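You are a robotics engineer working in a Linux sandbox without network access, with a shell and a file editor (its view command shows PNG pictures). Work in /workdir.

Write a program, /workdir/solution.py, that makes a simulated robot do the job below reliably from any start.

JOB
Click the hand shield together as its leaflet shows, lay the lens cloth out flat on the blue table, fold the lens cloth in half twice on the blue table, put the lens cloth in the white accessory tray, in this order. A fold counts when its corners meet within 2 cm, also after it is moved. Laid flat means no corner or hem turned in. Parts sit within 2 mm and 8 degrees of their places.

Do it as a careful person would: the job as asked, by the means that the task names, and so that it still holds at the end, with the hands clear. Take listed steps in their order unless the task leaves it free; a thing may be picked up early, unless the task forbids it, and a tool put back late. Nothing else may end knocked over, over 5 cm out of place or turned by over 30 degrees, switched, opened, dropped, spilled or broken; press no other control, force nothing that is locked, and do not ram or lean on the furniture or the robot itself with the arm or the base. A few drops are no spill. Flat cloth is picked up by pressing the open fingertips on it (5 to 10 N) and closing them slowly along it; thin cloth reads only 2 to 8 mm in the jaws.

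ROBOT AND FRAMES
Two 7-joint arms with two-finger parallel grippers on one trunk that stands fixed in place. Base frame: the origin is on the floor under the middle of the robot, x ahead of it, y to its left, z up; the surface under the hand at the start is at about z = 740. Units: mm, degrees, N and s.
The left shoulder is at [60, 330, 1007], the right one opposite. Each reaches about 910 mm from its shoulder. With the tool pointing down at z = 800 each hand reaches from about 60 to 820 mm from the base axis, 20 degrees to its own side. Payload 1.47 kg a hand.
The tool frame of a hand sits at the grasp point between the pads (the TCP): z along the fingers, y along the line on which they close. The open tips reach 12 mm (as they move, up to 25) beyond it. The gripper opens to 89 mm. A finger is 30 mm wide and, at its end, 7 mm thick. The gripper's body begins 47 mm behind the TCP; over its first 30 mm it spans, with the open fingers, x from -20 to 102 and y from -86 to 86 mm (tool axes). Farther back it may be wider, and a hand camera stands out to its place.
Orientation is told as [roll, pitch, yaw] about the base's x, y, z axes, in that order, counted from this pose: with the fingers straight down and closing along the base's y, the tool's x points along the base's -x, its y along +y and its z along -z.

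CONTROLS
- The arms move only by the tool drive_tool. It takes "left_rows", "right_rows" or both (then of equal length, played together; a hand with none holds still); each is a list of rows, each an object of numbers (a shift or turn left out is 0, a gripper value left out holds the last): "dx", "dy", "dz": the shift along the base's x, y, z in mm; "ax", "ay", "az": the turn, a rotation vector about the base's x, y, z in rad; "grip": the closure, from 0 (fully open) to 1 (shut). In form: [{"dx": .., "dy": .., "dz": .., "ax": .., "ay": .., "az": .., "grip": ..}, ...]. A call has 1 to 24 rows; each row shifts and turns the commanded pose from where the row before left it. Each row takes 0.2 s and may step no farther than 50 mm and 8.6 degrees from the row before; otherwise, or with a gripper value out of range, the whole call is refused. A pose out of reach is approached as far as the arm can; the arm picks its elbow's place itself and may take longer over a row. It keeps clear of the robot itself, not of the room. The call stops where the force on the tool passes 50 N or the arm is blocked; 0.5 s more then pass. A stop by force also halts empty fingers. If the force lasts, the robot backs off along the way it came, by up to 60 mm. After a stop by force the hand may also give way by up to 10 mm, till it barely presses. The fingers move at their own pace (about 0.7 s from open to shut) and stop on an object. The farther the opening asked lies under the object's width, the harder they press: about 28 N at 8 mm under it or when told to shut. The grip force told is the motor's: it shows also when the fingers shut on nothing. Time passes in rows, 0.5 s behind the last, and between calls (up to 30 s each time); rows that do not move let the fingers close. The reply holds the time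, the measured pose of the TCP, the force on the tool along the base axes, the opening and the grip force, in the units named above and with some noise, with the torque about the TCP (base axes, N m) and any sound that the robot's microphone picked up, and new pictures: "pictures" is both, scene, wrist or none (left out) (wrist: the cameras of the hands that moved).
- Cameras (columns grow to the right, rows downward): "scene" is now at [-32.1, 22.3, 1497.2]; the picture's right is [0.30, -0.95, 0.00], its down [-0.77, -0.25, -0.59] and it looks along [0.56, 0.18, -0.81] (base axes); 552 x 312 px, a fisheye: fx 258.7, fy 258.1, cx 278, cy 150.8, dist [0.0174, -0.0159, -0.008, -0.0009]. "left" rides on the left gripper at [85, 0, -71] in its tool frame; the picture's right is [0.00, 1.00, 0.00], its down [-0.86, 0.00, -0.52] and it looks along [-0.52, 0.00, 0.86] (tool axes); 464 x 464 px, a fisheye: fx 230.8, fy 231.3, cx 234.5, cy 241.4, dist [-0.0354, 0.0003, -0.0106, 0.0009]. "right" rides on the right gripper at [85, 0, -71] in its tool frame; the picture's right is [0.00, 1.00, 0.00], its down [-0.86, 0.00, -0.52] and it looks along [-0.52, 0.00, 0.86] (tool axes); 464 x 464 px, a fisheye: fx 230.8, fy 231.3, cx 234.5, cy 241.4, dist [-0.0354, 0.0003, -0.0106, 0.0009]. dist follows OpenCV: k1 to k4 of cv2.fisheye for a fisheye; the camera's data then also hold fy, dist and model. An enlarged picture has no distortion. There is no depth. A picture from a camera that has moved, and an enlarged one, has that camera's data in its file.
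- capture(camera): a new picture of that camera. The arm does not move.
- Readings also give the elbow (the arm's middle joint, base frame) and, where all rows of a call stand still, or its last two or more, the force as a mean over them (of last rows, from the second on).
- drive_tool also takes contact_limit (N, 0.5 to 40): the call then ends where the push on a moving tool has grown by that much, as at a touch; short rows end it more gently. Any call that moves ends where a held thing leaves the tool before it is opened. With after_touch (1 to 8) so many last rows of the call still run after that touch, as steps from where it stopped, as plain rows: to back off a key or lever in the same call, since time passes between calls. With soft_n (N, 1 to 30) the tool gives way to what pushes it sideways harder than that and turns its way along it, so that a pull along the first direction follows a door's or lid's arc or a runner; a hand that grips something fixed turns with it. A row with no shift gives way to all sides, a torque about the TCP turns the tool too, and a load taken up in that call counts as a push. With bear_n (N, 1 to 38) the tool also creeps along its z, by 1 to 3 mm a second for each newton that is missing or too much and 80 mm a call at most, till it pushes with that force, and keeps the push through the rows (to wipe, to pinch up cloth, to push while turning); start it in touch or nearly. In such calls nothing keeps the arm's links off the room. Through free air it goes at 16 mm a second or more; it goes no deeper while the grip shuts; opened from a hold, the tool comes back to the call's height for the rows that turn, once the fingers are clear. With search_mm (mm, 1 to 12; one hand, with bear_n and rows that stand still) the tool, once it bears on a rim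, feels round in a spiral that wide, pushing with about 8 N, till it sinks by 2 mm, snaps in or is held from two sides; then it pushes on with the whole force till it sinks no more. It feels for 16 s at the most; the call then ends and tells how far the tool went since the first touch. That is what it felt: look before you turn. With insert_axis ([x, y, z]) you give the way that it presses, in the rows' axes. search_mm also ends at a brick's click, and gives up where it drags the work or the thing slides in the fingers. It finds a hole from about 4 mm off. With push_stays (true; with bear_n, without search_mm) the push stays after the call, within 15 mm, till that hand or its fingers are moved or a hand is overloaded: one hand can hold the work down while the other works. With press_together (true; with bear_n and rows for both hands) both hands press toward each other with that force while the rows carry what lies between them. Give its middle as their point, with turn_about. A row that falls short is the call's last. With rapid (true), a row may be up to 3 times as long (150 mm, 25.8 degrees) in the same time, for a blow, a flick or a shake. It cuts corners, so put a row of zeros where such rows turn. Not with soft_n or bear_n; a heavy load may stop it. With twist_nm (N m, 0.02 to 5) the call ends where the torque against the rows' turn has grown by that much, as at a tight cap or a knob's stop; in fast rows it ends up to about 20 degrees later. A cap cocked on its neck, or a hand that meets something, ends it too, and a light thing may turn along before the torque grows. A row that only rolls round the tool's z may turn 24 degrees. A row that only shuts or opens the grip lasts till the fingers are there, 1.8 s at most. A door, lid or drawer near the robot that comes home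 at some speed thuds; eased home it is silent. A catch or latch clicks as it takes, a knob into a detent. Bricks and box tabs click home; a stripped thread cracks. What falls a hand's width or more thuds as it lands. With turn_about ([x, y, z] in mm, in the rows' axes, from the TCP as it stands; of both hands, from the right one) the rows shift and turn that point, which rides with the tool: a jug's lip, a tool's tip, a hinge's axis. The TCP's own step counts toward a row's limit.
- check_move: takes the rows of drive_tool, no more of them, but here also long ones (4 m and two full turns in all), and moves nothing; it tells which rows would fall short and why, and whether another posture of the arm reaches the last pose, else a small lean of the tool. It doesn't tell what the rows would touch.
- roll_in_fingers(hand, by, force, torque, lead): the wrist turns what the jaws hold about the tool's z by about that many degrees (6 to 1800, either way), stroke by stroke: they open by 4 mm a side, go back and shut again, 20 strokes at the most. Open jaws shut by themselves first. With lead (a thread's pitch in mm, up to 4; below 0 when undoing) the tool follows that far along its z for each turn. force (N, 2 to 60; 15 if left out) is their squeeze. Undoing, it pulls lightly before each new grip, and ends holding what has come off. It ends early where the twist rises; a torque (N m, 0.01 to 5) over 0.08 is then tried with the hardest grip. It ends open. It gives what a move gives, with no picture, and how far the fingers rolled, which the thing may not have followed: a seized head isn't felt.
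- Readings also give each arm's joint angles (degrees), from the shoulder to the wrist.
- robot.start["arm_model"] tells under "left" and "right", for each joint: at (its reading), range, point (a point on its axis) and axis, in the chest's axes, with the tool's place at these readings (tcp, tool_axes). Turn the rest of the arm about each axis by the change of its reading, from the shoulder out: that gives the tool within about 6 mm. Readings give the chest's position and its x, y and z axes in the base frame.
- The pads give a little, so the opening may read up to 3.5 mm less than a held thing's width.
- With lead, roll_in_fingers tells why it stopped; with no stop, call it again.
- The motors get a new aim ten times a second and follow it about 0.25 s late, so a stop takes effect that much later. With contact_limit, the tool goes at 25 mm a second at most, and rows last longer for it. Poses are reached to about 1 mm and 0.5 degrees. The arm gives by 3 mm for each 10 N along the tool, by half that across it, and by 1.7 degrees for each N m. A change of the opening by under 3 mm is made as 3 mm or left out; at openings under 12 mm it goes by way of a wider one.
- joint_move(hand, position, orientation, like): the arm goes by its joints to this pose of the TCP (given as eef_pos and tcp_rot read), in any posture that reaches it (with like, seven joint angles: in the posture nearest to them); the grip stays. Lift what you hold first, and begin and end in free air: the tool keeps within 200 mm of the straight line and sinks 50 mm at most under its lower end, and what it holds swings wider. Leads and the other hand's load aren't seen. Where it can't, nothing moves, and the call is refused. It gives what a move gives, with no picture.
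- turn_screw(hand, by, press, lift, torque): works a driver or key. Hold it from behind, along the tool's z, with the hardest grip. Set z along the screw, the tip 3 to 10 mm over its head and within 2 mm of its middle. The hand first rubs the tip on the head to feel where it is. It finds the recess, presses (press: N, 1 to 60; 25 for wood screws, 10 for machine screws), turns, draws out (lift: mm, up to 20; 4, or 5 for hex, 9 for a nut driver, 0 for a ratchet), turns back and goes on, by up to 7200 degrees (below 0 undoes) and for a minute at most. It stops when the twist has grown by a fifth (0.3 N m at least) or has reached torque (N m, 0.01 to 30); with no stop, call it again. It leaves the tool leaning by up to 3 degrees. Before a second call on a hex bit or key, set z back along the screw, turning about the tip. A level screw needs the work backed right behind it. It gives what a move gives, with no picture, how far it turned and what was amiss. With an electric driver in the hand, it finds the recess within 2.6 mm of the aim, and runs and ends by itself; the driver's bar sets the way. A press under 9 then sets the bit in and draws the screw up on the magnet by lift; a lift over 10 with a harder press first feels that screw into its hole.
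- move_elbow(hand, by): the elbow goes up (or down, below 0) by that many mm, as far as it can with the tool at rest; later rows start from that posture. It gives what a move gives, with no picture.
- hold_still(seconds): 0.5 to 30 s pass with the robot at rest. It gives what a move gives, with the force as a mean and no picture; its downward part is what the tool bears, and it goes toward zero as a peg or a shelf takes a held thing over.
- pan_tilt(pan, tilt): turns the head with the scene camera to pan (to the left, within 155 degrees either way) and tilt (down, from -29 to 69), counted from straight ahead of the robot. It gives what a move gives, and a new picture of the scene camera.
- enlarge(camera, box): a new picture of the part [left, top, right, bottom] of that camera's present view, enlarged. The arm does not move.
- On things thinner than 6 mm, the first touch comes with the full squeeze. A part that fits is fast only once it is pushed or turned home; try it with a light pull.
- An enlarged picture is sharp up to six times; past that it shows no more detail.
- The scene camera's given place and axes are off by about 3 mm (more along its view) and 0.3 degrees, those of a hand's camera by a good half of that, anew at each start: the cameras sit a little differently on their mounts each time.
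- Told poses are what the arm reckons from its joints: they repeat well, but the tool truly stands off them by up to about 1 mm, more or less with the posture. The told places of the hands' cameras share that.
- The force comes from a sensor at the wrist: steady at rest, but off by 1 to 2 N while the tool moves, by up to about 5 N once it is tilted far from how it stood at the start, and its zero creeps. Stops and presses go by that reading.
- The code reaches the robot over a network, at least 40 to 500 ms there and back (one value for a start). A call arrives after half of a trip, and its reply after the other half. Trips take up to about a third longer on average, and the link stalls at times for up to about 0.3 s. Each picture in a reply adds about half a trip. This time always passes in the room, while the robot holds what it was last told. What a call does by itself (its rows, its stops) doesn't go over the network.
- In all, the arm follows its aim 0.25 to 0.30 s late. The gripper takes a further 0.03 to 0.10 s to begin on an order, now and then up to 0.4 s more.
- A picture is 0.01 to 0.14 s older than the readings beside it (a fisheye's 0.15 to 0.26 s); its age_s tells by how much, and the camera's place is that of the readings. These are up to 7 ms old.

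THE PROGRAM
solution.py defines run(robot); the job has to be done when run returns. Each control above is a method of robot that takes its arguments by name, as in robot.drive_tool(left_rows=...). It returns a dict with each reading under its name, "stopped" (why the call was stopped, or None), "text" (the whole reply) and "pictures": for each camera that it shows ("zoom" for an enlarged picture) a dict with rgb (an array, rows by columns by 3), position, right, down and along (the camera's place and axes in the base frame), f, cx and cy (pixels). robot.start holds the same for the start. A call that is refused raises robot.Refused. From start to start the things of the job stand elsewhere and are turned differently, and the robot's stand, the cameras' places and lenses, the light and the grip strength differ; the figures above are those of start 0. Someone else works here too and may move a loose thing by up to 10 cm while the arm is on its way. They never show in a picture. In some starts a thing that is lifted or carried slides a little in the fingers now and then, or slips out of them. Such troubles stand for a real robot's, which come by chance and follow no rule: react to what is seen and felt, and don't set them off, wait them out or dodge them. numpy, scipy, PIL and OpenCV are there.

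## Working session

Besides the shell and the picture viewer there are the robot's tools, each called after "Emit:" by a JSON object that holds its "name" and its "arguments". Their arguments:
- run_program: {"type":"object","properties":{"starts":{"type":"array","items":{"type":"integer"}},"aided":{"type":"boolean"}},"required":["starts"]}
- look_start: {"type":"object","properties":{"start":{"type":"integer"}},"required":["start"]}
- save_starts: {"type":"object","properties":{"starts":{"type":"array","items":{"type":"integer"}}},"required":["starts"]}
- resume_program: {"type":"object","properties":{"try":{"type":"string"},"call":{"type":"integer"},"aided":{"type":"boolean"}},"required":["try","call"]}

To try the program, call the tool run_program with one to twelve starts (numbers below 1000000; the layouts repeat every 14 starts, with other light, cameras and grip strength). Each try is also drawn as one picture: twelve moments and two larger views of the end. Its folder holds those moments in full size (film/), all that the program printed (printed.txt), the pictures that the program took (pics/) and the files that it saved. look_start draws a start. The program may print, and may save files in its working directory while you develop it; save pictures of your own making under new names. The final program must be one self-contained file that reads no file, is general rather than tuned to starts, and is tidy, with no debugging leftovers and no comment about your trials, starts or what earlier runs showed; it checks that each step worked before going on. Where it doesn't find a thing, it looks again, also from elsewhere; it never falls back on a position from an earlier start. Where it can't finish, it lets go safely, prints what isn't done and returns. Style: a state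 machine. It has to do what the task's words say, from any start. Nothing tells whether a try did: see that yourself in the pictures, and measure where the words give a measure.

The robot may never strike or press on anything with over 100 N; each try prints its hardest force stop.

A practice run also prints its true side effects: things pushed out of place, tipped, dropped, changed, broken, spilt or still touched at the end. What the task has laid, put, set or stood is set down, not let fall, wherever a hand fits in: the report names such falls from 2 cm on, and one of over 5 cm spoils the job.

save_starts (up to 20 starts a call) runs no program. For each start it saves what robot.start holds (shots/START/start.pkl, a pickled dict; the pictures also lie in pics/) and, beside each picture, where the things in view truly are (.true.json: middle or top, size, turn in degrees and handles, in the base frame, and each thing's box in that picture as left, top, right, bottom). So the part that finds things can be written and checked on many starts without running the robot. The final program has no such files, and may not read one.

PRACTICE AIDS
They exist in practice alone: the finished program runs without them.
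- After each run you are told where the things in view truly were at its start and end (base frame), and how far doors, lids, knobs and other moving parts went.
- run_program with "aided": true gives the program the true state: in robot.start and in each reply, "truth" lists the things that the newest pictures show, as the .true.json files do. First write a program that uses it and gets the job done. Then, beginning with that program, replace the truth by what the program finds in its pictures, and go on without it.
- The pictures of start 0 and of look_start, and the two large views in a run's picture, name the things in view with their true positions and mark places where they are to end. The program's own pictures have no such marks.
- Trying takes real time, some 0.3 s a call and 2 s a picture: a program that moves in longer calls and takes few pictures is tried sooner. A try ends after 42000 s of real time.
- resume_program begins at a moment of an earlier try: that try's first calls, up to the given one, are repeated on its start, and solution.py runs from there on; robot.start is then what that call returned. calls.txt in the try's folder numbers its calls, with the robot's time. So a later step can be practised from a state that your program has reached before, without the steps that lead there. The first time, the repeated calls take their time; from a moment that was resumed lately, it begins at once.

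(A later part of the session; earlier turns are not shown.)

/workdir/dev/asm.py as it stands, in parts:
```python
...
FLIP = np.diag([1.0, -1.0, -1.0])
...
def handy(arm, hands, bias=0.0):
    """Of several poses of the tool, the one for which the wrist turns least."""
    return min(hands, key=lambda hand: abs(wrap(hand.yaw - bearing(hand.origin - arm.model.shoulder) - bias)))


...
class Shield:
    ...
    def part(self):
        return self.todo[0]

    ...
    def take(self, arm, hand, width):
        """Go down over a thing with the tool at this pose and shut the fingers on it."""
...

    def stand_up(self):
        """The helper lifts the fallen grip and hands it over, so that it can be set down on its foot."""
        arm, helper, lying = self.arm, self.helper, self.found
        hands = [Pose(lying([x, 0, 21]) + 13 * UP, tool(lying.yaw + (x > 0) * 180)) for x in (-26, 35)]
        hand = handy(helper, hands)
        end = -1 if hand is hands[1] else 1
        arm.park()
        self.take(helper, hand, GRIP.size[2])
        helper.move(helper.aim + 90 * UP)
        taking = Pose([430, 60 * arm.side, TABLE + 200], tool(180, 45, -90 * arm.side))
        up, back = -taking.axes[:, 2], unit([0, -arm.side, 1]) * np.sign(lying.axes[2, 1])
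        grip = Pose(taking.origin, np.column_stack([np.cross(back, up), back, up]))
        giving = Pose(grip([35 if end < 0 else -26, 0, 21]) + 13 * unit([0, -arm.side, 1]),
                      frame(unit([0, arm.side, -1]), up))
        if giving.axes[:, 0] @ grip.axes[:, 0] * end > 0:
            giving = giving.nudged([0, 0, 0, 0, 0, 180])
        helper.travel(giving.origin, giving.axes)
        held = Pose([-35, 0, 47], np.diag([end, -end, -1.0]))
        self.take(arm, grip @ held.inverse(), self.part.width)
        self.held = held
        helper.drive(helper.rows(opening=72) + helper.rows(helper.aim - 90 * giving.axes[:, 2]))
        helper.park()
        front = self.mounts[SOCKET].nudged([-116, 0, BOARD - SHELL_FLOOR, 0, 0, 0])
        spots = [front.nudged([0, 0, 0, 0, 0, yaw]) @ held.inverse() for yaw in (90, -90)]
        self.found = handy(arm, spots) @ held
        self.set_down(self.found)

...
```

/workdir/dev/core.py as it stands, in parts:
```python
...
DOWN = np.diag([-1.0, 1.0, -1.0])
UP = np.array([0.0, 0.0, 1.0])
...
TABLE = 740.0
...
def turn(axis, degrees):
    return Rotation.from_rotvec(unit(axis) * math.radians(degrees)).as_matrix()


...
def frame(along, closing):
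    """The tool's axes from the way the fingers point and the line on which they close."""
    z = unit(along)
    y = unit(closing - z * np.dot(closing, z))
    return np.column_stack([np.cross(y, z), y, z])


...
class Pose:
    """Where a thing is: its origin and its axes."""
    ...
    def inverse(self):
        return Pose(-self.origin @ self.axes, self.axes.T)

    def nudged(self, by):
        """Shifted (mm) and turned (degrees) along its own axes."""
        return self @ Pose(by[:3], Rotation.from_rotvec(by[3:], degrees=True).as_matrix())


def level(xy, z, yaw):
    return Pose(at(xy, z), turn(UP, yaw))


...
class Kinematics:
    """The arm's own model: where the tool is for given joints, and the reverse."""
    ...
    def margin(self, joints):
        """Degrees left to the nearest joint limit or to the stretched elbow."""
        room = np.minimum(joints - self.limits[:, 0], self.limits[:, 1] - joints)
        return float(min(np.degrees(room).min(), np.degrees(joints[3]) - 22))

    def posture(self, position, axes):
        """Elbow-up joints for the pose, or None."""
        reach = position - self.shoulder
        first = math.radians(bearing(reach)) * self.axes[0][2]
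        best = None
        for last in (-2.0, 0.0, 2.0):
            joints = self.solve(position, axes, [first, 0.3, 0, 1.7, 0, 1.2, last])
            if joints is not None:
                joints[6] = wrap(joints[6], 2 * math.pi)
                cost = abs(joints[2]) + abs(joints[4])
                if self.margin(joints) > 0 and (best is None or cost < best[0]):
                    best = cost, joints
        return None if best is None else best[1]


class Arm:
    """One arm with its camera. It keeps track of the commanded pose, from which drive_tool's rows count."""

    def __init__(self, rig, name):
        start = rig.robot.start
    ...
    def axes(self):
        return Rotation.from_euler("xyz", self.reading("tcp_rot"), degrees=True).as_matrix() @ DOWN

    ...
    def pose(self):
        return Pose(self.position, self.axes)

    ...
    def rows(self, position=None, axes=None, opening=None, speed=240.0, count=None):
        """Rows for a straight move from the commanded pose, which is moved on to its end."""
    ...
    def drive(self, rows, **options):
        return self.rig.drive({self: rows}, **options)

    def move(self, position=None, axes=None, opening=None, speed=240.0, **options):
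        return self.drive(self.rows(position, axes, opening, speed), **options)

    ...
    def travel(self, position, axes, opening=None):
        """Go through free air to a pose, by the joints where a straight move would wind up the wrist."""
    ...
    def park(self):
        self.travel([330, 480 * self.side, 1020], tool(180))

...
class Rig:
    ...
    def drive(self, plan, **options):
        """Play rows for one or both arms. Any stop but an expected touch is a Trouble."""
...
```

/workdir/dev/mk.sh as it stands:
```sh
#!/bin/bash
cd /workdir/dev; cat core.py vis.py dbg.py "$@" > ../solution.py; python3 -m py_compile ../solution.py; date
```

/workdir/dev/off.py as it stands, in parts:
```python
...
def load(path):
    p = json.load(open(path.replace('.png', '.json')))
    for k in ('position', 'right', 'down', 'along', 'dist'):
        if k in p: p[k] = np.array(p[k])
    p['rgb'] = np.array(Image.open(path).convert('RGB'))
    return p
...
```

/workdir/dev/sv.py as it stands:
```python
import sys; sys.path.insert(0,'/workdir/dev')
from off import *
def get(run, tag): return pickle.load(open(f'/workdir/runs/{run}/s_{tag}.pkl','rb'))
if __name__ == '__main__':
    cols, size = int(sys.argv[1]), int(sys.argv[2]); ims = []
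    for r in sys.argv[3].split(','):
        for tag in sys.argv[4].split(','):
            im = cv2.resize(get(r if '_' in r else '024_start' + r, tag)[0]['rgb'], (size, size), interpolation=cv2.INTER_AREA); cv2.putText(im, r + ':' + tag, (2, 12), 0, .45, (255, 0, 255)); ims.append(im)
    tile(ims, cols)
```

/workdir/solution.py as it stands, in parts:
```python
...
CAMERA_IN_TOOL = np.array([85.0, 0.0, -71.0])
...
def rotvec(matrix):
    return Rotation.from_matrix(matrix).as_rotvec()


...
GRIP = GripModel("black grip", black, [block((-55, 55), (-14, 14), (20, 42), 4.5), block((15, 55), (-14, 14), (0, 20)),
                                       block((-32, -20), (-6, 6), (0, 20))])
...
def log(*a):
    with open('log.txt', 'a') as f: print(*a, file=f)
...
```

```bash
cd /workdir/dev; python3 - <<'E'
s = open('asm.py').read()
a = s.index('    def stand_up'); b = s.index('        helper.drive(helper.rows(opening=72)')
s = s[:a] + '''    def stand_up(self):
        """The helper lifts the fallen grip by one end and hands it over, to be set down on its foot."""
        arm, helper, lying = self.arm, self.helper, self.found
        side_up = np.sign(lying.axes[2, 1])
        ends = [Pose([x, 13 * side_up, 21], frame(np.array([0, -side_up, 0]), UP * np.sign(x) * side_up)) for x in (-26, 35)]
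        lying = Pose(lying([0, 0, 21]), turn(UP, lying.yaw) @ turn([1, 0, 0], 90 * side_up)).nudged([0, 0, -21, 0, 0, 0])
        hand = handy(helper, [lying @ end for end in ends])
        giving = lying.inverse() @ hand
        held = Pose([-35, 0, 47], FLIP if giving.origin[0] < 0 else DOWN)
        meetings = [level([430, 40 * arm.side], TABLE + 200, yaw + 90 * (1 + arm.side * side_up))
                    .nudged([0, 0, 0, 45 * side_up, 0, 0]) for yaw in (-25, 25)]
        meeting = max(meetings, key=lambda grip: min(helper.model.ease(grip @ giving), arm.model.ease(grip @ held.inverse())))
        arm.park()
        self.take(helper, hand, GRIP.size[2])
        helper.move(helper.aim + 90 * UP)
        giving = meeting @ giving
        helper.travel(giving.origin, giving.axes)
        self.take(arm, meeting @ held.inverse(), self.part.width)
        self.held = held
''' + s[b:]
open('asm.py', 'w').write(s)
s = open('core.py').read()
s = s.replace('''        return None if best is None else best[1]
''', '''        return None if best is None else best[1]

    def ease(self, hand):
        """The margin of the joints with the tool at this pose."""
        joints = self.posture(hand.origin, hand.axes)
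        return -1.0 if joints is None else self.margin(joints)
''')
open('core.py', 'w').write(s)
E
./mk.sh asm.py top_asm.py; cat > t4.py <<'E'
import sys, pickle; sys.path.insert(0, '/workdir'); sys.path.insert(0, '/workdir/dev')
from solution import *
import clear
st = pickle.load(open('/workdir/shots/0/start.pkl', 'rb'))
K = {h: Kinematics(st['arm_model'][h], np.array(st['chest position']), st['chest axes']) for h in ('left', 'right')}
for side, M, H in ((1, 'left', 'right'), (-1, 'right', 'left')):
  for side_up in (1, -1):
    for x in (-26, 35):
        giving = Pose([x, 13 * side_up, 21], frame(np.array([0, -side_up, 0]), UP * np.sign(x) * side_up))
        lying = Pose([0, 0, 0], turn([1, 0, 0], 90 * side_up)); h = lying @ giving
        held = Pose([-35, 0, 47], FLIP if giving.origin[0] < 0 else DOWN)
        for yaw in (-25, 25):
            grip = level([430, 40 * side], TABLE + 200, yaw + 90 * (1 + side * side_up)).nudged([0, 0, 0, 45 * side_up, 0, 0])
            g, t = grip @ giving, grip @ held.inverse()
            print(M, side_up, x, 'pick z', np.round(h.axes[:, 2]), 'cam', np.round(h.axes[:, 0]), 'lying y', lying.axes[2, 1], '| H z', np.round(g.axes[:, 2], 1), 'M z', np.round(t.axes[:, 2], 1), round(K[H].ease(g)), round(K[M].ease(t)))
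E
python3 t4.py
```

```text
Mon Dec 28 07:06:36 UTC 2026
left 1 -26 pick z [ 0. -0. -1.] cam [-1.  0.  0.] lying y 1.0 | H z [ 0.3  0.6 -0.7] M z [-0.3 -0.6 -0.7] 46 27
left 1 -26 pick z [ 0. -0. -1.] cam [-1.  0.  0.] lying y 1.0 | H z [-0.3  0.6 -0.7] M z [ 0.3 -0.6 -0.7] 71 20
left 1 35 pick z [ 0. -0. -1.] cam [1. 0. 0.] lying y 1.0 | H z [ 0.3  0.6 -0.7] M z [-0.3 -0.6 -0.7] 5 69
left 1 35 pick z [ 0. -0. -1.] cam [1. 0. 0.] lying y 1.0 | H z [-0.3  0.6 -0.7] M z [ 0.3 -0.6 -0.7] 19 34
left -1 -26 pick z [ 0.  0. -1.] cam [-1.  0.  0.] lying y -1.0 | H z [ 0.3  0.6 -0.7] M z [-0.3 -0.6 -0.7] 4 69
left -1 -26 pick z [ 0.  0. -1.] cam [-1.  0.  0.] lying y -1.0 | H z [-0.3  0.6 -0.7] M z [ 0.3 -0.6 -0.7] 19 34
left -1 35 pick z [ 0.  0. -1.] cam [1. 0. 0.] lying y -1.0 | H z [ 0.3  0.6 -0.7] M z [-0.3 -0.6 -0.7] 47 27
left -1 35 pick z [ 0.  0. -1.] cam [1. 0. 0.] lying y -1.0 | H z [-0.3  0.6 -0.7] M z [ 0.3 -0.6 -0.7] 74 20
right 1 -26 pick z [ 0. -0. -1.] cam [-1.  0.  0.] lying y 1.0 | H z [-0.3 -0.6 -0.7] M z [ 0.3  0.6 -0.7] 19 34
right 1 -26 pick z [ 0. -0. -1.] cam [-1.  0.  0.] lying y 1.0 | H z [ 0.3 -0.6 -0.7] M z [-0.3  0.6 -0.7] 4 69
right 1 35 pick z [ 0. -0. -1.] cam [1. 0. 0.] lying y 1.0 | H z [-0.3 -0.6 -0.7] M z [ 0.3  0.6 -0.7] 74 20
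right 1 35 pick z [ 0. -0. -1.] cam [1. 0. 0.] lying y 1.0 | H z [ 0.3 -0.6 -0.7] M z [-0.3  0.6 -0.7] 47 27
right -1 -26 pick z [ 0.  0. -1.] cam [-1.  0.  0.] lying y -1.0 | H z [-0.3 -0.6 -0.7] M z [ 0.3  0.6 -0.7] 71 20
right -1 -26 pick z [ 0.  0. -1.] cam [-1.  0.  0.] lying y -1.0 | H z [ 0.3 -0.6 -0.7] M z [-0.3  0.6 -0.7] 46 27
right -1 35 pick z [ 0.  0. -1.] cam [1. 0. 0.] lying y -1.0 | H z [-0.3 -0.6 -0.7] M z [ 0.3  0.6 -0.7] 19 34
right -1 35 pick z [ 0.  0. -1.] cam [1. 0. 0.] lying y -1.0 | H z [ 0.3 -0.6 -0.7] M z [-0.3  0.6 -0.7] 5 69
```

Emit:
{"name": "run_program", "arguments": {"starts": [42,52,44,46,49,53,43,45], "aided": true}}

```text
start 42: the program ran to its end; ended at 209 s after 136 calls; force stops 0; side effects: none; picture: runs/025_start42/film.png
truly, at the start (base frame, mm): clear cover glass middle [640.0, 12.0, 759.0], turned -90.0 degrees; dark green filter glass middle [560.0, 12.0, 759.0], turned -90.0 degrees; clear cover glass middle [480.0, 12.0, 759.0], turned -90.0 degrees; yellow glass retainer middle [360.0, -14.0, 756.0], turned 65.0 degrees; black shield grip middle [346.0, 214.0, 762.0], turned 180.0 degrees; lens cloth middle [489.0, 511.0, 760.0], its own corners [[486.0, 614.0, 741.0], [547.0, 531.0, 741.0], [427.0, 400.0, 741.0], [446.0, 423.0, 780.0]], 22% lying open; blue table top [670.0, 490.0, 740.0], turned -90.0 degrees; white accessory tray top [519.0, 743.0, 744.0], turned -71.0 degrees; hand shield middle [554.0, 208.0, 766.0], turned -90.0 degrees; short kitting board middle [520.0, 130.0, 749.0], turned -90.0 degrees; shield leaflet middle [833.0, 427.0, 873.0], turned -97.0 degrees
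truly, at the end (base frame, mm): clear cover glass middle [634.0, 13.0, 759.0], turned 91.0 degrees; dark green filter glass middle [554.0, 16.0, 759.0], turned -90.0 degrees; clear cover glass middle [480.0, 12.0, 759.0], turned -90.0 degrees; yellow glass retainer middle [360.0, -14.0, 756.0], turned 65.0 degrees; black shield grip middle [346.0, 214.0, 762.0], turned 180.0 degrees; lens cloth middle [489.0, 511.0, 760.0], its own corners [[486.0, 614.0, 741.0], [547.0, 531.0, 741.0], [427.0, 400.0, 741.0], [446.0, 423.0, 780.0]], 22% lying open; white accessory tray top [519.0, 743.0, 744.0], turned -71.0 degrees; short kitting board middle [520.0, 130.0, 749.0], turned -90.0 degrees; hand shield middle [554.0, 208.0, 766.0], turned -90.0 degrees
LINE_UP the part has slid in the fingers
LINE_UP the part has slid in the fingers
LINE_UP the window holder is not where it was
LINE_UP the part has slid in the fingers
LINE_UP the window holder is not where it was
GIVE_UP 208.7

start 52: the program ran to its end; ended at 193 s after 133 calls; force stops 0; side effects: none; picture: runs/025_start52/film.png
truly, at the start (base frame, mm): clear cover glass middle [640.0, 12.0, 759.0], turned -90.0 degrees; dark green filter glass middle [560.0, 12.0, 759.0], turned -90.0 degrees; clear cover glass middle [480.0, 12.0, 759.0], turned -90.0 degrees; yellow glass retainer middle [355.0, -69.0, 753.0], turned 83.0 degrees; black shield grip middle [374.0, 258.0, 764.0], turned 21.0 degrees; lens cloth middle [520.0, 543.0, 760.0], its own corners [[517.0, 641.0, 741.0], [579.0, 552.0, 741.0], [447.0, 447.0, 742.0], [474.0, 462.0, 744.0]], 26% lying open; blue table top [670.0, 490.0, 740.0], turned -90.0 degrees; white accessory tray top [512.0, 785.0, 744.0],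 turned -105.0 degrees; hand shield middle [554.0, 208.0, 766.0], turned -90.0 degrees; short kitting board middle [520.0, 130.0, 749.0], turned -90.0 degrees; shield leaflet middle [803.0, 402.0, 873.0], turned -91.0 degrees
truly, at the end (base frame, mm): clear cover glass middle [647.0, 8.0, 759.0], turned -90.0 degrees; dark green filter glass middle [565.0, 10.0, 759.0], turned 91.0 degrees; clear cover glass middle [480.0, 12.0, 759.0], turned -90.0 degrees; yellow glass retainer middle [355.0, -69.0, 753.0], turned 83.0 degrees; black shield grip middle [374.0, 258.0, 764.0], turned 21.0 degrees; white accessory tray top [512.0, 785.0, 744.0], turned -105.0 degrees; short kitting board middle [520.0, 130.0, 749.0], turned -90.0 degrees; hand shield middle [554.0, 208.0, 766.0], turned -90.0 degrees
LINE_UP the part has slid in the fingers
LINE_UP the window holder is not where it was
LINE_UP the part has slid in the fingers
LINE_UP the part has slid in the fingers
LINE_UP the part has slid in the fingers
GIVE_UP 192.7

start 44: the program ran to its end; ended at 196 s after 135 calls; force stops 0; side effects: none; picture: runs/025_start44/film.png
truly, at the start (base frame, mm): clear cover glass middle [640.0, 12.0, 759.0], turned -90.0 degrees; dark green filter glass middle [560.0, 12.0, 759.0], turned -90.0 degrees; clear cover glass middle [480.0, 12.0, 759.0], turned -90.0 degrees; yellow glass retainer middle [383.0, -55.0, 756.0], turned 46.0 degrees; black shield grip middle [384.0, 205.0, 771.0], turned 0.0 degrees; lens cloth middle [461.0, 463.0, 760.0], its own corners [[434.0, 566.0, 741.0], [471.0, 438.0, 741.0], [422.0, 347.0, 741.0], [493.0, 382.0, 770.0]], 21% lying open; blue table top [670.0, 490.0, 740.0], turned -90.0 degrees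; white accessory tray top [500.0, 763.0, 744.0], turned -86.0 degrees; short kitting board middle [520.0, 130.0, 749.0], turned -90.0 degrees; hand shield middle [554.0, 208.0, 766.0], turned -90.0 degrees
truly, at the end (base frame, mm): clear cover glass middle [626.0, 20.0, 759.0], turned 90.0 degrees; dark green filter glass middle [560.0, 12.0, 759.0], turned -90.0 degrees; clear cover glass middle [480.0, 12.0, 759.0], turned -90.0 degrees; yellow glass retainer middle [383.0, -55.0, 756.0], turned 46.0 degrees; black shield grip middle [384.0, 205.0, 771.0], turned 0.0 degrees; lens cloth middle [461.0, 463.0, 760.0], its own corners [[434.0, 566.0, 741.0], [471.0, 438.0, 741.0], [422.0, 347.0, 741.0], [493.0, 382.0, 770.0]], 21% lying open; white accessory tray top [500.0, 763.0, 744.0], turned -86.0 degrees; short kitting board middle [520.0, 130.0, 749.0], turned -90.0 degrees; hand shield middle [554.0, 208.0, 766.0], turned -90.0 degrees
LINE_UP the part has slid in the fingers
LINE_UP the part has slid in the fingers
LINE_UP the part has slid in the fingers
LINE_UP the part has slid in the fingers
LINE_UP the part has slid in the fingers
GIVE_UP 196.3

start 46: the program ran to its end; ended at 148 s after 105 calls; force stops 0; side effects: none; picture: runs/025_start46/film.png
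truly, at the start (base frame, mm): clear cover glass middle [690.0, -138.0, 759.0], turned -90.0 degrees; dark green filter glass middle [610.0, -138.0, 759.0], turned -90.0 degrees; clear cover glass middle [530.0, -138.0, 759.0], turned -90.0 degrees; yellow glass retainer middle [412.0, -225.0, 753.0], turned 81.0 degrees; black shield grip middle [434.0, 55.0, 771.0], turned 0.0 degrees; lens cloth middle [524.0, 328.0, 759.0], its own corners [[500.0, 421.0, 741.0], [573.0, 345.0, 741.0], [487.0, 219.0, 741.0], [482.0, 248.0, 741.0]], 19% lying open; blue table top [720.0, 340.0, 740.0], turned -90.0 degrees; white accessory tray top [551.0, 582.0, 744.0], turned -72.0 degrees; short kitting board middle [570.0, -20.0, 749.0], turned -90.0 degrees; hand shield middle [604.0, 58.0, 766.0], turned -90.0 degrees
truly, at the end (base frame, mm): clear cover glass middle [696.0, -137.0, 759.0], turned -91.0 degrees; dark green filter glass middle [611.0, -138.0, 759.0], turned -90.0 degrees; clear cover glass middle [530.0, -138.0, 759.0], turned -90.0 degrees; yellow glass retainer middle [412.0, -225.0, 753.0], turned 81.0 degrees; black shield grip middle [434.0, 55.0, 771.0], turned 0.0 degrees; lens cloth middle [524.0, 328.0, 759.0], its own corners [[500.0, 421.0, 741.0], [573.0, 345.0, 741.0], [487.0, 219.0, 741.0], [482.0, 248.0, 741.0]], 19% lying open; blue table top [720.0, 340.0, 740.0], turned -90.0 degrees; white accessory tray top [551.0, 582.0, 744.0], turned -72.0 degrees; short kitting board middle [570.0, -20.0, 749.0], turned -90.0 degrees; hand shield middle [604.0, 58.0, 766.0], turned -90.0 degrees; white accessory tray middle [551.0, 582.0, 755.0], turned -72.0 degrees
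LINE_UP the right hand does not reach [652.  93. 821.]
LINE_UP the right hand does not reach [651.  93. 821.]
PICK_PART the fingers came down on something
LINE_UP the right hand does not reach [652.  92. 821.]
LINE_UP the right hand does not reach [652.  93. 821.]
GIVE_UP 147.7

start 49: the program ran to its end; ended at 188 s after 121 calls; force stops 0; side effects: none; picture: runs/025_start49/film.png
truly, at the start (base frame, mm): clear cover glass middle [690.0, -188.0, 759.0], turned -90.0 degrees; dark green filter glass middle [610.0, -188.0, 759.0], turned -90.0 degrees; clear cover glass middle [530.0, -188.0, 759.0], turned -90.0 degrees; yellow glass retainer middle [446.0, -244.0, 756.0], turned 113.0 degrees; black shield grip middle [434.0, 5.0, 771.0], turned 0.0 degrees; lens cloth middle [575.0, 262.0, 760.0], its own corners [[566.0, 359.0, 741.0], [634.0, 281.0, 743.0], [538.0, 159.0, 741.0], [574.0, 181.0, 760.0]], 19% lying open; blue table top [720.0, 290.0, 740.0], turned -90.0 degrees; white accessory tray top [634.0, 535.0, 744.0], turned -92.0 degrees; hand shield middle [604.0, 8.0, 766.0], turned -90.0 degrees; short kitting board middle [570.0, -70.0, 749.0], turned -90.0 degrees; shield leaflet middle [885.0, 170.0, 873.0], turned -81.0 degrees; white accessory tray middle [634.0, 535.0, 755.0], turned -92.0 degrees
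truly, at the end (base frame, mm): clear cover glass middle [689.0, -186.0, 759.0], turned -90.0 degrees; dark green filter glass middle [608.0, -179.0, 759.0], turned -90.0 degrees; clear cover glass middle [530.0, -188.0, 759.0], turned -90.0 degrees; yellow glass retainer middle [446.0, -244.0, 756.0], turned 113.0 degrees; black shield grip middle [434.0, 5.0, 771.0], turned 0.0 degrees; lens cloth middle [575.0, 262.0, 760.0], its own corners [[566.0, 359.0, 741.0], [634.0, 281.0, 743.0], [538.0, 159.0, 741.0], [574.0, 181.0, 760.0]], 19% lying open; blue table top [720.0, 290.0, 740.0], turned -90.0 degrees; white accessory tray top [634.0, 535.0, 744.0], turned -92.0 degrees; short kitting board middle [570.0, -70.0, 749.0], turned -90.0 degrees; hand shield middle [604.0, 8.0, 766.0], turned -90.0 degrees; white accessory tray middle [634.0, 535.0, 755.0], turned -92.0 degrees; shield leaflet middle [885.0, 170.0, 873.0], turned -81.0 degrees
LINE_UP the part has slid in the fingers
LINE_UP the part has slid in the fingers
LINE_UP the clear cover glass touched before the rim
LINE_UP the part has slid in the fingers
LINE_UP the part has slid in the fingers
GIVE_UP 187.8

start 53: the program ran to its end; ended at 210 s after 131 calls; force stops 0; side effects: none; picture: runs/025_start53/film.png
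truly, at the start (base frame, mm): clear cover glass middle [690.0, -188.0, 759.0], turned -90.0 degrees; dark green filter glass middle [610.0, -188.0, 759.0], turned -90.0 degrees; clear cover glass middle [530.0, -188.0, 759.0], turned -90.0 degrees; yellow glass retainer middle [419.0, -261.0, 755.0], turned -126.0 degrees; black shield grip middle [434.0, 5.0, 771.0], turned 0.0 degrees; lens cloth middle [609.0, 289.0, 760.0], its own corners [[601.0, 386.0, 741.0], [653.0, 289.0, 742.0], [552.0, 202.0, 742.0], [566.0, 228.0, 778.0]], 18% lying open; blue table top [720.0, 290.0, 740.0], turned -90.0 degrees; white accessory tray top [596.0, 521.0, 744.0], turned -103.0 degrees; short kitting board middle [570.0, -70.0, 749.0], turned -90.0 degrees; hand shield middle [604.0, 8.0, 766.0], turned -90.0 degrees
truly, at the end (base frame, mm): clear cover glass middle [688.0, -179.0, 759.0], turned -90.0 degrees; dark green filter glass middle [610.0, -188.0, 759.0], turned -90.0 degrees; clear cover glass middle [530.0, -188.0, 759.0], turned -90.0 degrees; yellow glass retainer middle [419.0, -261.0, 755.0], turned -126.0 degrees; black shield grip middle [434.0, 5.0, 771.0], turned 0.0 degrees; lens cloth middle [609.0, 289.0, 760.0], its own corners [[601.0, 386.0, 741.0], [653.0, 289.0, 742.0], [552.0, 202.0, 742.0], [566.0, 228.0, 778.0]], 18% lying open; blue table top [720.0, 290.0, 740.0], turned -90.0 degrees; white accessory tray top [596.0, 521.0, 744.0], turned -103.0 degrees; short kitting board middle [570.0, -70.0, 749.0], turned -90.0 degrees; hand shield middle [604.0, 8.0, 766.0], turned -90.0 degrees; white accessory tray middle [596.0, 521.0, 755.0], turned -103.0 degrees
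LINE_UP the part has slid in the fingers
LINE_UP the part has slid in the fingers
LINE_UP the clear cover glass touched before the rim
LINE_UP the window holder is not where it was
LINE_UP the part has slid in the fingers
GIVE_UP 209.7

start 43: the program ran to its end; ended at 144 s after 107 calls; force stops 0; side effects: none; picture: runs/025_start43/film.png
truly, at the start (base frame, mm): clear cover glass middle [690.0, -138.0, 759.0], turned -90.0 degrees; dark green filter glass middle [610.0, -138.0, 759.0], turned -90.0 degrees; clear cover glass middle [530.0, -138.0, 759.0], turned -90.0 degrees; yellow glass retainer middle [432.0, -171.0, 756.0], turned -151.0 degrees; black shield grip middle [434.0, 55.0, 771.0], turned 0.0 degrees; lens cloth middle [617.0, 288.0, 759.0], its own corners [[638.0, 390.0, 741.0], [673.0, 302.0, 743.0], [537.0, 215.0, 741.0], [530.0, 226.0, 741.0]], 24% lying open; blue table top [720.0, 340.0, 740.0], turned -90.0 degrees; white accessory tray top [570.0, 580.0, 744.0], turned -77.0 degrees; short kitting board middle [570.0, -20.0, 749.0], turned -90.0 degrees; hand shield middle [604.0, 58.0, 766.0], turned -90.0 degrees
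truly, at the end (base frame, mm): clear cover glass middle [684.0, -138.0, 759.0], turned -88.0 degrees; dark green filter glass middle [608.0, -138.0, 759.0], turned -89.0 degrees; clear cover glass middle [530.0, -138.0, 759.0], turned -90.0 degrees; yellow glass retainer middle [432.0, -171.0, 756.0], turned -151.0 degrees; black shield grip middle [434.0, 55.0, 771.0], turned 0.0 degrees; lens cloth middle [617.0, 288.0, 759.0], its own corners [[638.0, 390.0, 741.0], [673.0, 302.0, 743.0], [537.0, 215.0, 741.0], [530.0, 226.0, 741.0]], 24% lying open; blue table top [720.0, 340.0, 740.0], turned -90.0 degrees; white accessory tray top [570.0, 580.0, 744.0], turned -77.0 degrees; short kitting board middle [570.0, -20.0, 749.0], turned -90.0 degrees; hand shield middle [604.0, 58.0, 766.0], turned -90.0 degrees; white accessory tray middle [570.0, 580.0, 755.0], turned -77.0 degrees
LINE_UP the right hand does not reach [648.  94. 821.]
LINE_UP the right hand does not reach [648.  94. 821.]
LINE_UP the right hand does not reach [649.  95. 821.]
LINE_UP the right hand does not reach [648.  94. 821.]
LINE_UP the right hand does not reach [649.  94. 821.]
GIVE_UP 143.7

start 45: the program ran to its end; ended at 221 s after 130 calls; force stops 0; side effects: none; picture: runs/025_start45/film.png
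truly, at the start (base frame, mm): clear cover glass middle [640.0, 12.0, 759.0], turned -90.0 degrees; dark green filter glass middle [560.0, 12.0, 759.0], turned -90.0 degrees; clear cover glass middle [480.0, 12.0, 759.0], turned -90.0 degrees; yellow glass retainer middle [374.0, -32.0, 756.0], turned -180.0 degrees; black shield grip middle [384.0, 205.0, 771.0], turned 0.0 degrees; lens cloth middle [537.0, 446.0, 756.0], its own corners [[516.0, 540.0, 741.0], [588.0, 472.0, 741.0], [502.0, 329.0, 750.0], [447.0, 358.0, 741.0]], 27% lying open; blue table top [670.0, 490.0, 740.0], turned -90.0 degrees; white accessory tray top [560.0, 733.0, 744.0], turned -90.0 degrees; hand shield middle [554.0, 208.0, 766.0], turned -90.0 degrees; short kitting board middle [520.0, 130.0, 749.0], turned -90.0 degrees
truly, at the end (base frame, mm): clear cover glass middle [649.0, 17.0, 759.0], turned -90.0 degrees; dark green filter glass middle [570.0, 23.0, 759.0], turned 90.0 degrees; clear cover glass middle [480.0, 12.0, 759.0], turned -90.0 degrees; yellow glass retainer middle [374.0, -32.0, 756.0], turned -180.0 degrees; black shield grip middle [384.0, 205.0, 771.0], turned 0.0 degrees; lens cloth middle [537.0, 446.0, 756.0], its own corners [[516.0, 540.0, 741.0], [588.0, 472.0, 741.0], [502.0, 329.0, 750.0], [447.0, 358.0, 741.0]], 27% lying open; white accessory tray top [560.0, 733.0, 744.0], turned -90.0 degrees; short kitting board middle [520.0, 130.0, 749.0], turned -90.0 degrees; hand shield middle [554.0, 208.0, 766.0], turned -90.0 degrees
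LINE_UP the part has slid in the fingers
LINE_UP the part has slid in the fingers
LINE_UP the part has slid in the fingers
LINE_UP the part has slid in the fingers
LINE_UP the part has slid in the fingers
GIVE_UP 220.9
```

```bash
cd /workdir; lg(){ cut -c1-300 runs/$1/log.txt | sed 's/ J\[[-0-9,]*\]//g; s/ T\[[-0-9.,]*\]//g'; }; lg 025_start44 | head -75; grep -h "^lens" runs/025*/log.txt | tr '\n' ' '
```

```text
== PREPARE
lens left [1.1  0.25 1.82]
lens right [ 1.59 -1.51  0.87]
t2.0 l [371.0,276.4,1075.0] [0.0,0.0,-0.1] F[-0.1,-0.1,0.1] w88.7/0.2 r [455.8,-79.3,1005.3] [0.0,0.0,0.0] F[0.0,0.0,0.0] w88.7/0.0  
t5.1 r [329.4,-480.1,1020.0] [0.0,0.0,179.8] F[0.0,0.0,0.2] w88.7/0.0  
t6.3 r [330.5,-479.7,1020.1] [0.0,-0.1,180.0] F[0.1,0.0,0.0] w88.7/0.0  
== SURVEY
t7.1  
t11.2 l [435.8,127.5,1027.6] [0.0,7.9,-180.0] F[0.5,-0.2,0.0] w88.7/0.1 r [330.7,-479.8,1020.1] [0.0,-0.1,180.0] F[-0.2,0.0,-0.1] w88.7/0.0  
t12.4 l [435.9,127.5,1027.7] [0.0,7.9,-180.0] F[0.5,-0.4,0.0] w70.0/0.1  
  pic 001_survey cover[640,12,759]y-90t0 green[560,12,759]y-90t0 cover[480,12,759]y-90t0 glass[383,-55,756]y46t0 shield[384,205,771]y0t0 shield[554,208,766]y-90t0
    locate window holder [600.5 205.5 762.2] yaw 89.1 tilt 0.0 share 0.95
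    locate window holder [494.2 163.3 762.2] yaw 90.2 tilt 0.0 share 0.33
    locate window holder [573.4 228.  762.2] yaw 7.6 tilt 0.0 share 0.24
t16.2 l [601.9,290.0,860.6] [0.2,0.1,89.2] F[-0.2,-0.2,0.1] w70.0/0.1  
  pic 002_measure_mount cover[640,12,759]y-90t0 green[560,12,759]y-90t0 cover[480,12,759]y-90t0 glass[383,-55,756]y46t0 shield[384,205,771]y0t0 shield[554,208,766]y-90t0 leaflet[815,456,873]y-87t0
    fit window holder [598.8 206.8 753. ] yaw -90.1 moved [-1.28 -1.74  0.  ] [0.  0.  0.7] share 1.00
== FIND_PART
    locate clear cover glass [479.1   9.5 759.5] yaw 89.9 tilt 0.0 share 1.00
    locate clear cover glass [639.3   8.7 759.5] yaw 89.8 tilt 0.0 share 1.00
    locate clear cover glass [561.7   3.9 742.1] yaw 89.4 tilt 5.4 share 1.00
    locate clear cover glass [606.3 212.5 759.5] yaw 90.2 tilt 0.0 share 0.67
t19.0 l [639.7,92.5,849.1] [-0.2,-0.1,89.7] F[-0.1,-0.1,0.0] w70.0/0.0 r [330.5,-480.1,1020.1] [0.0,-0.1,179.9] F[0.2,0.1,-0.1] w88.7/0.0  
  pic 003_find cover[640,12,759]y-90t0 green[560,12,759]y-90t0 cover[480,12,759]y-90t0 glass[383,-55,756]y46t0 shield[384,205,771]y0t0 shield[554,208,766]y-90t0 leaflet[815,456,873]y-87t0
    locate clear cover glass [638.4  11.3 759.5] yaw 89.9 tilt 0.0 share 1.00
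== PICK_PART
t20.7 l [638.5,10.2,824.4] [0.0,0.0,90.0] F[-0.2,-0.2,0.5] w66.8/0.1 r [330.5,-479.7,1020.1] [0.0,-0.1,180.0] F[0.1,0.0,0.0] w88.7/0.0  
t21.9 l [639.0,11.0,801.6] [0.1,0.0,90.0] F[-0.8,-0.1,-0.1] w66.8/0.0  
t23.1 l [638.8,11.2,801.3] [0.0,0.0,90.0] F[0.1,-0.3,0.1] w66.8/0.0  
t24.3 l [637.8,10.9,800.6] [0.0,0.0,90.0] F[0.2,-0.3,0.3] w66.8/0.0  
t25.5 l [638.7,11.2,801.3] [0.1,0.0,90.0] F[0.0,-0.4,0.3] w66.8/0.1  
t26.7 l [638.6,11.2,800.3] [0.1,0.0,89.5] F[-0.1,-0.3,0.1] w66.8/0.1  
t28.3 l [638.4,11.5,778.5] [0.0,0.1,89.5] F[-0.2,-0.3,0.3] w66.8/0.0  
t29.6 l [638.2,11.5,778.6] [0.1,0.0,89.5] F[-0.4,-0.2,0.3] w51.2/18.5  
== LINE_UP
t30.6 l [637.8,11.5,821.3] [0.1,0.0,89.5] F[-0.2,0.0,-0.2] w51.2/18.6 r [330.7,-479.6,1020.1] [0.0,-0.1,180.0] F[0.0,0.1,-0.1] w88.7/0.1  
t32.4 l [599.3,171.3,821.3] [0.0,0.1,90.0] F[-0.3,-0.1,0.0] w51.2/18.5 r [330.6,-479.9,1020.0] [0.0,-0.1,180.0] F[0.0,-0.2,-0.2] w88.7/0.1  
  pic 004_size_up cover[599,172,802]y-90t0 green[560,12,759]y-90t0 cover[480,12,759]y-90t0 glass[383,-55,756]y46t0 shield[384,205,771]y0t0 shield[554,208,766]y-90t0 leaflet[815,456,873]y-87t0
    fit clear cover glass [597.9 173.1 798.7] yaw -90.0 moved [-1.8 -1.4 -1.6] [-0.   1.4  0. ] share 0.80
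!! the part has slid in the fingers
t33.4 l [599.4,170.9,821.2] [0.0,0.1,89.9] F[-0.1,-0.2,0.0] w51.2/18.6  
t38.8 l [636.4,12.4,821.3] [0.1,1.3,-90.2] F[-0.4,0.2,-0.2] w51.2/18.6  
t39.8 l [636.5,13.3,797.2] [0.0,1.3,-90.3] F[-0.1,-0.3,-0.5] w51.2/18.1  
t41.5 l [636.7,12.1,779.4] [0.1,1.3,-90.3] F[-0.3,-0.4,0.6] w51.2/18.3 stopped in row 6 (left hand): the force on the tool changed by as much 
t43.0 l [636.9,13.0,843.5] [0.1,1.3,-90.3] F[-0.1,0.3,-0.3] w63.2/0.1  
t44.2 l [636.8,12.6,843.1] [0.1,1.3,-90.3] F[-0.1,-0.3,0.2] w63.2/0.0 r [329.4,-480.2,1019.8] [0.0,-0.1,180.0] F[0.0,-0.2,-0.1] w88.7/0.1  
== SURVEY
t47.4 l [393.8,187.4,1027.3] [0.1,7.8,-179.8] F[0.3,-0.4,-0.1] w70.0/0.0  
  pic 005_survey cover[637,14,759]y90t0 green[560,12,759]y-90t0 cover[480,12,759]y-90t0 glass[383,-55,756]y46t0 shield[384,205,771]y0t0 shield[554,208,766]y-90t0
    locate window holder [601.3 205.4 762.2] yaw 89.6 tilt 0.0 share 1.00
    locate window holder [630.8 174.5 762.2] yaw 177.1 tilt 0.0 share 0.34
    locate window holder [574.4 226.2 762.2] yaw 9.7 tilt 0.0 share 0.26
t51.0 l [601.8,291.0,860.2] [0.1,0.1,89.8] F[-0.2,-0.7,0.0] w70.0/0.0 r [329.7,-480.0,1019.9] [0.0,-0.1,180.0] F[0.0,0.1,-0.1] w88.7/0.0  
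  pic 006_measure_mount cover[637,14,759]y90t0 green[560,12,759]y-90t0 cover[480,12,759]y-90t0 glass[383,-55,756]y46t0 shield[384,205,771]y0t0 shield[554,208,766]y-90t0 leaflet[815,456,873]y-87t0
    fit window holder [598.8 207.2 753. ] yaw -90.2 moved [-1.78 -2.51  0.  ] [0.  0.  0.3] share 1.00
    fit clear cover glass [603.5 205.  758.5] yaw -90.2 moved [2.15 4.72 0.  ] [ 0.  0. -0.] share 0.24
== FIND_PART
    locate clear cover glass [479.4   9.2 759.5] yaw 89.9 tilt 0.0 share 1.00
    locate clear cover glass [636.9  11.1 759.5] yaw 89.4 tilt 0.0 share 1.00
    locate clear cover glass [ 5.647e+02 -3.000e-01  7.401e+02] yaw 89.2 tilt 3.4 share 1.00
    locate clear cover glass [584.2 204.7 785.9] yaw 89.7 tilt 24.6 share 0.75
t52.9 l [601.4,291.3,910.1] [0.1,0.1,89.9] F[0.0,-0.4,0.7] w70.0/0.1  
t55.8 l [637.5,96.1,909.4] [0.1,-0.2,89.4] F[0.0,-0.3,0.3] w70.0/0.0  
t57.2 l [637.7,95.7,848.7] [-0.2,0.3,89.3] F[-0.2,-0.4,0.1] w70.0/0.0  
  pic 007_find cover[637,14,759]y90t0 green[560,12,759]y-90t0 cover[480,12,759]y-90t0 glass[383,-55,756]y46t0 shield[384,205,771]y0t0 shield[554,208,766]y-90t0 leaflet[815,456,873]y-87t0
    locate clear cover glass [635.3  13.  759.5] yaw 89.4 tilt 0.0 share 1.00
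== PICK_PART
t58.9 l [635.1,13.1,824.3] [-0.2,0.2,89.3] F[-0.3,-0.2,0.2] w67.2/0.1  
t60.1 l [635.0,13.0,801.2] [-0.2,0.3,89.3] F[-0.5,-0.3,0.2] w67.2/0.1 r [329.8,-479.8,1019.8] [0.0,-0.1,180.0] F[-0.2,0.2,-0.1] w88.7/0.1  
t61.3 l [635.9,13.4,801.5] [0.0,-0.2,89.3] F[-0.2,-0.3,0.4] w67.2/0.0  
t62.5 l [635.1,12.9,801.7] [0.0,-0.2,89.3] F[-0.2,-0.3,0.2] w67.2/0.1  
t63.7 l [635.0,13.1,800.7] [0.3,0.4,89.4] F[-0.2,-0.3,0.4] w67.2/0.0  
t65.0 l [635.7,12.4,800.5] [-0.3,-0.3,89.4] F[-0.2,-0.3,0.3] w67.2/0.1  
t66.6 l [635.5,12.3,778.6] [-0.3,-0.3,89.4] F[-0.3,-0.5,0.0] w67.2/0.2  
t67.8 l [635.2,12.6,778.8] [-0.3,-0.3,89.4] F[-0.2,-0.1,0.3] w51.2/18.7  
lens left [ 1.24 -1.8   0.27] lens right [ 0.17  2.31 -0.75] lens left [ 3.37 -2.6  -2.69] lens right [ 0.42  1.91 -0.1 ] lens left [1.1  0.25 1.82] lens right [ 1.59 -1.51  0.87] lens left [ 1.23 -0.54  1.6 ] lens right [ 1.01 -0.09  0.5 ] lens left [ 3.07 -1.54  1.83] lens right [-1.19  1.24  0.67] lens left [-2.7   0.74  3.89] lens right [ 0.21 -1.71  4.82] lens left [-2.9  -0.94  1.78] lens right [ 3.82 -0.9   1.62] lens left [ 1.42  0.03 -0.37] lens right [ 0.13  0.55 -0.26] 
```

```bash
cd /workdir/dev; cat > v10.py <<'E'
import sys, glob, pickle; sys.path.insert(0, '/workdir')
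from solution import *
np.set_printoptions(suppress=True, precision=2, linewidth=200)
for run in sorted(glob.glob('/workdir/runs/025_start*'))[:5]:
    print(run, [l.strip() for l in open(run + '/log.txt') if l.startswith('lens')])
    for f in sorted(glob.glob(run + '/p_*.pkl'))[:5]:
        pic, P, R, w, T = pickle.load(open(f, 'rb')); A = np.column_stack([pic['right'], pic['down'], pic['along']])
        N = np.array([[0, 1, 0], [-.856, 0, -.517], [-.517, 0, .856]]).T
        print('  ', f.split('/')[-1], R.T @ (pic['position'] - P) - CAMERA_IN_TOOL, np.degrees(rotvec(R.T @ A @ N.T)), pic['f'], pic['cx'], pic['cy'], pic.get('age_s'))
E
python3 v10.py; cat v1.py | head -30
```

```text
/workdir/runs/025_start42 ['lens left [ 1.24 -1.8   0.27]', 'lens right [ 0.17  2.31 -0.75]']
   p_001_survey.pkl [-2.    3.1  -0.16] [-0.02  0.01  0.  ] 230.8 234.5 241.4 0.247
   p_002_measure_mount.pkl [-0.24  2.38  0.04] [-0.01  0.07 -0.05] 230.8 234.5 241.4 0.246
   p_003_find.pkl [0.06 2.63 0.04] [-0.01  0.06 -0.01] 230.8 234.5 241.4 0.228
   p_004_size_up.pkl [ 0.19  2.6  -0.11] [0.06 0.01 0.01] 440.1 233.2 175.4 0.234
   p_005_survey.pkl [-1.52  2.98 -0.37] [-0.05  0.01 -0.06] 230.8 234.5 241.4 0.231
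/workdir/runs/025_start43 ['lens left [ 3.37 -2.6  -2.69]', 'lens right [ 0.42  1.91 -0.1 ]']
   p_001_survey.pkl [-0.31 -2.94  0.57] [ 0.06 -0.01 -0.02] 230.8 234.5 241.4 0.219
   p_002_measure_mount.pkl [ 0.65 -2.02  0.55] [-0.02  0.03 -0.06] 230.8 234.5 241.4 0.224
   p_003_find.pkl [ 0.75 -1.92  0.55] [-0.05  0.07 -0.02] 230.8 234.5 241.4 0.222
   p_004_survey.pkl [-0.33 -2.61  0.63] [0.03 0.01 0.02] 230.8 234.5 241.4 0.21
   p_005_measure_mount.pkl [ 0.76 -2.04  0.65] [-0.06  0.09  0.04] 230.8 234.5 241.4 0.208
/workdir/runs/025_start44 ['lens left [1.1  0.25 1.82]', 'lens right [ 1.59 -1.51  0.87]']
   p_001_survey.pkl [-1.92  0.75 -2.02] [ 0.01  0.13 -0.07] 230.8 234.5 241.4 0.202
   p_002_measure_mount.pkl [ 0.23  0.29 -1.67] [ 0.1  -0.06 -0.05] 230.8 234.5 241.4 0.228
   p_003_find.pkl [-0.02  0.45 -1.77] [ 0.09 -0.02 -0.07] 230.8 234.5 241.4 0.205
   p_004_size_up.pkl [-0.08  0.25 -1.57] [ 0.04 -0.04 -0.  ] 440.1 233.2 175.4 0.223
   p_005_survey.pkl [-1.58  1.03 -1.9 ] [ 0.02  0.12 -0.06] 230.8 234.5 241.4 0.23
/workdir/runs/025_start45 ['lens left [ 1.23 -0.54  1.6 ]', 'lens right [ 1.01 -0.09  0.5 ]']
   p_001_survey.pkl [-0.6  -0.04 -1.44] [0.02 0.03 0.05] 230.8 234.5 241.4 0.224
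   p_002_measure_mount.pkl [-2.06  0.19 -1.25] [ 0.06 -0.04 -0.01] 230.8 234.5 241.4 0.242
   p_003_find.pkl [-2.36 -0.24 -1.55] [-0.01 -0.   -0.08] 230.8 234.5 241.4 0.23
   p_004_size_up.pkl [-2.33  0.04 -1.3 ] [ 0.1  -0.01 -0.02] 440.1 233.2 175.4 0.223
   p_005_survey.pkl [-0.18 -0.02 -1.11] [ 0.07  0.03 -0.01] 230.8 234.5 241.4 0.251
/workdir/runs/025_start46 ['lens left [ 3.07 -1.54  1.83]', 'lens right [-1.19  1.24  0.67]']
   p_001_survey.pkl [ 2.4  -1.3  -0.22] [0.04 0.04 0.04] 230.8 234.5 241.4 0.17
   p_002_measure_mount.pkl [ 1.12 -0.33 -0.02] [-0.03  0.01  0.09] 230.8 234.5 241.4 0.192
   p_003_find.pkl [ 1.43 -0.18 -0.02] [-0.02  0.03  0.03] 230.8 234.5 241.4 0.188
   p_004_survey.pkl [ 2.23 -1.38  0.12] [0.06 0.03 0.  ] 230.8 234.5 241.4 0.175
   p_005_measure_mount.pkl [ 1.08 -0.5   0.17] [-0.06 -0.04  0.06] 230.8 234.5 241.4 0.167
from sv import *
exec(open('/workdir/dev/edges.py').read())
AX = np.array([[0, 1, 0], [-0.856, 0, -0.517], [-0.517, 0, 0.856]]); AX /= np.linalg.norm(AX, axis=1)[:, None]
RUNS = [f'024_start{s}' for s in (16, 17, 18, 19, 21, 23, 25, 27)]
def intool(pic, R): return dict(pic, position=CAMERA_IN_TOOL, right=R.T @ pic['right'], down=R.T @ pic['down'], along=R.T @ pic['along'])
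if __name__ == '__main__':
    ims = []
    for tag, s in (('a', -1), ('b', 1)):
        pic, P, R, w, _ = get(RUNS[6], 'tip_right_' + tag); pic = intool(pic, R); print({k: v for k, v in pic.items() if k != 'rgb'})
        im = cv2.resize(pic['rgb'], None, fx=1.7, fy=1.7)
        a, t, z, w = 15, 7, 12.6, 44.4
        c = np.array([[a, w + t, z - 24], [a, w + t, z], [a, w, z], [-a, w, z], [-a, w, z - 24]]) * [1, s, 1]
        cv2.polylines(im, [np.round((project(pic, c) + .5) * 1.7 - .5).astype(np.int32)], False, (0, 255, 0)); ims.append(im)
    tile(ims, 2)
```

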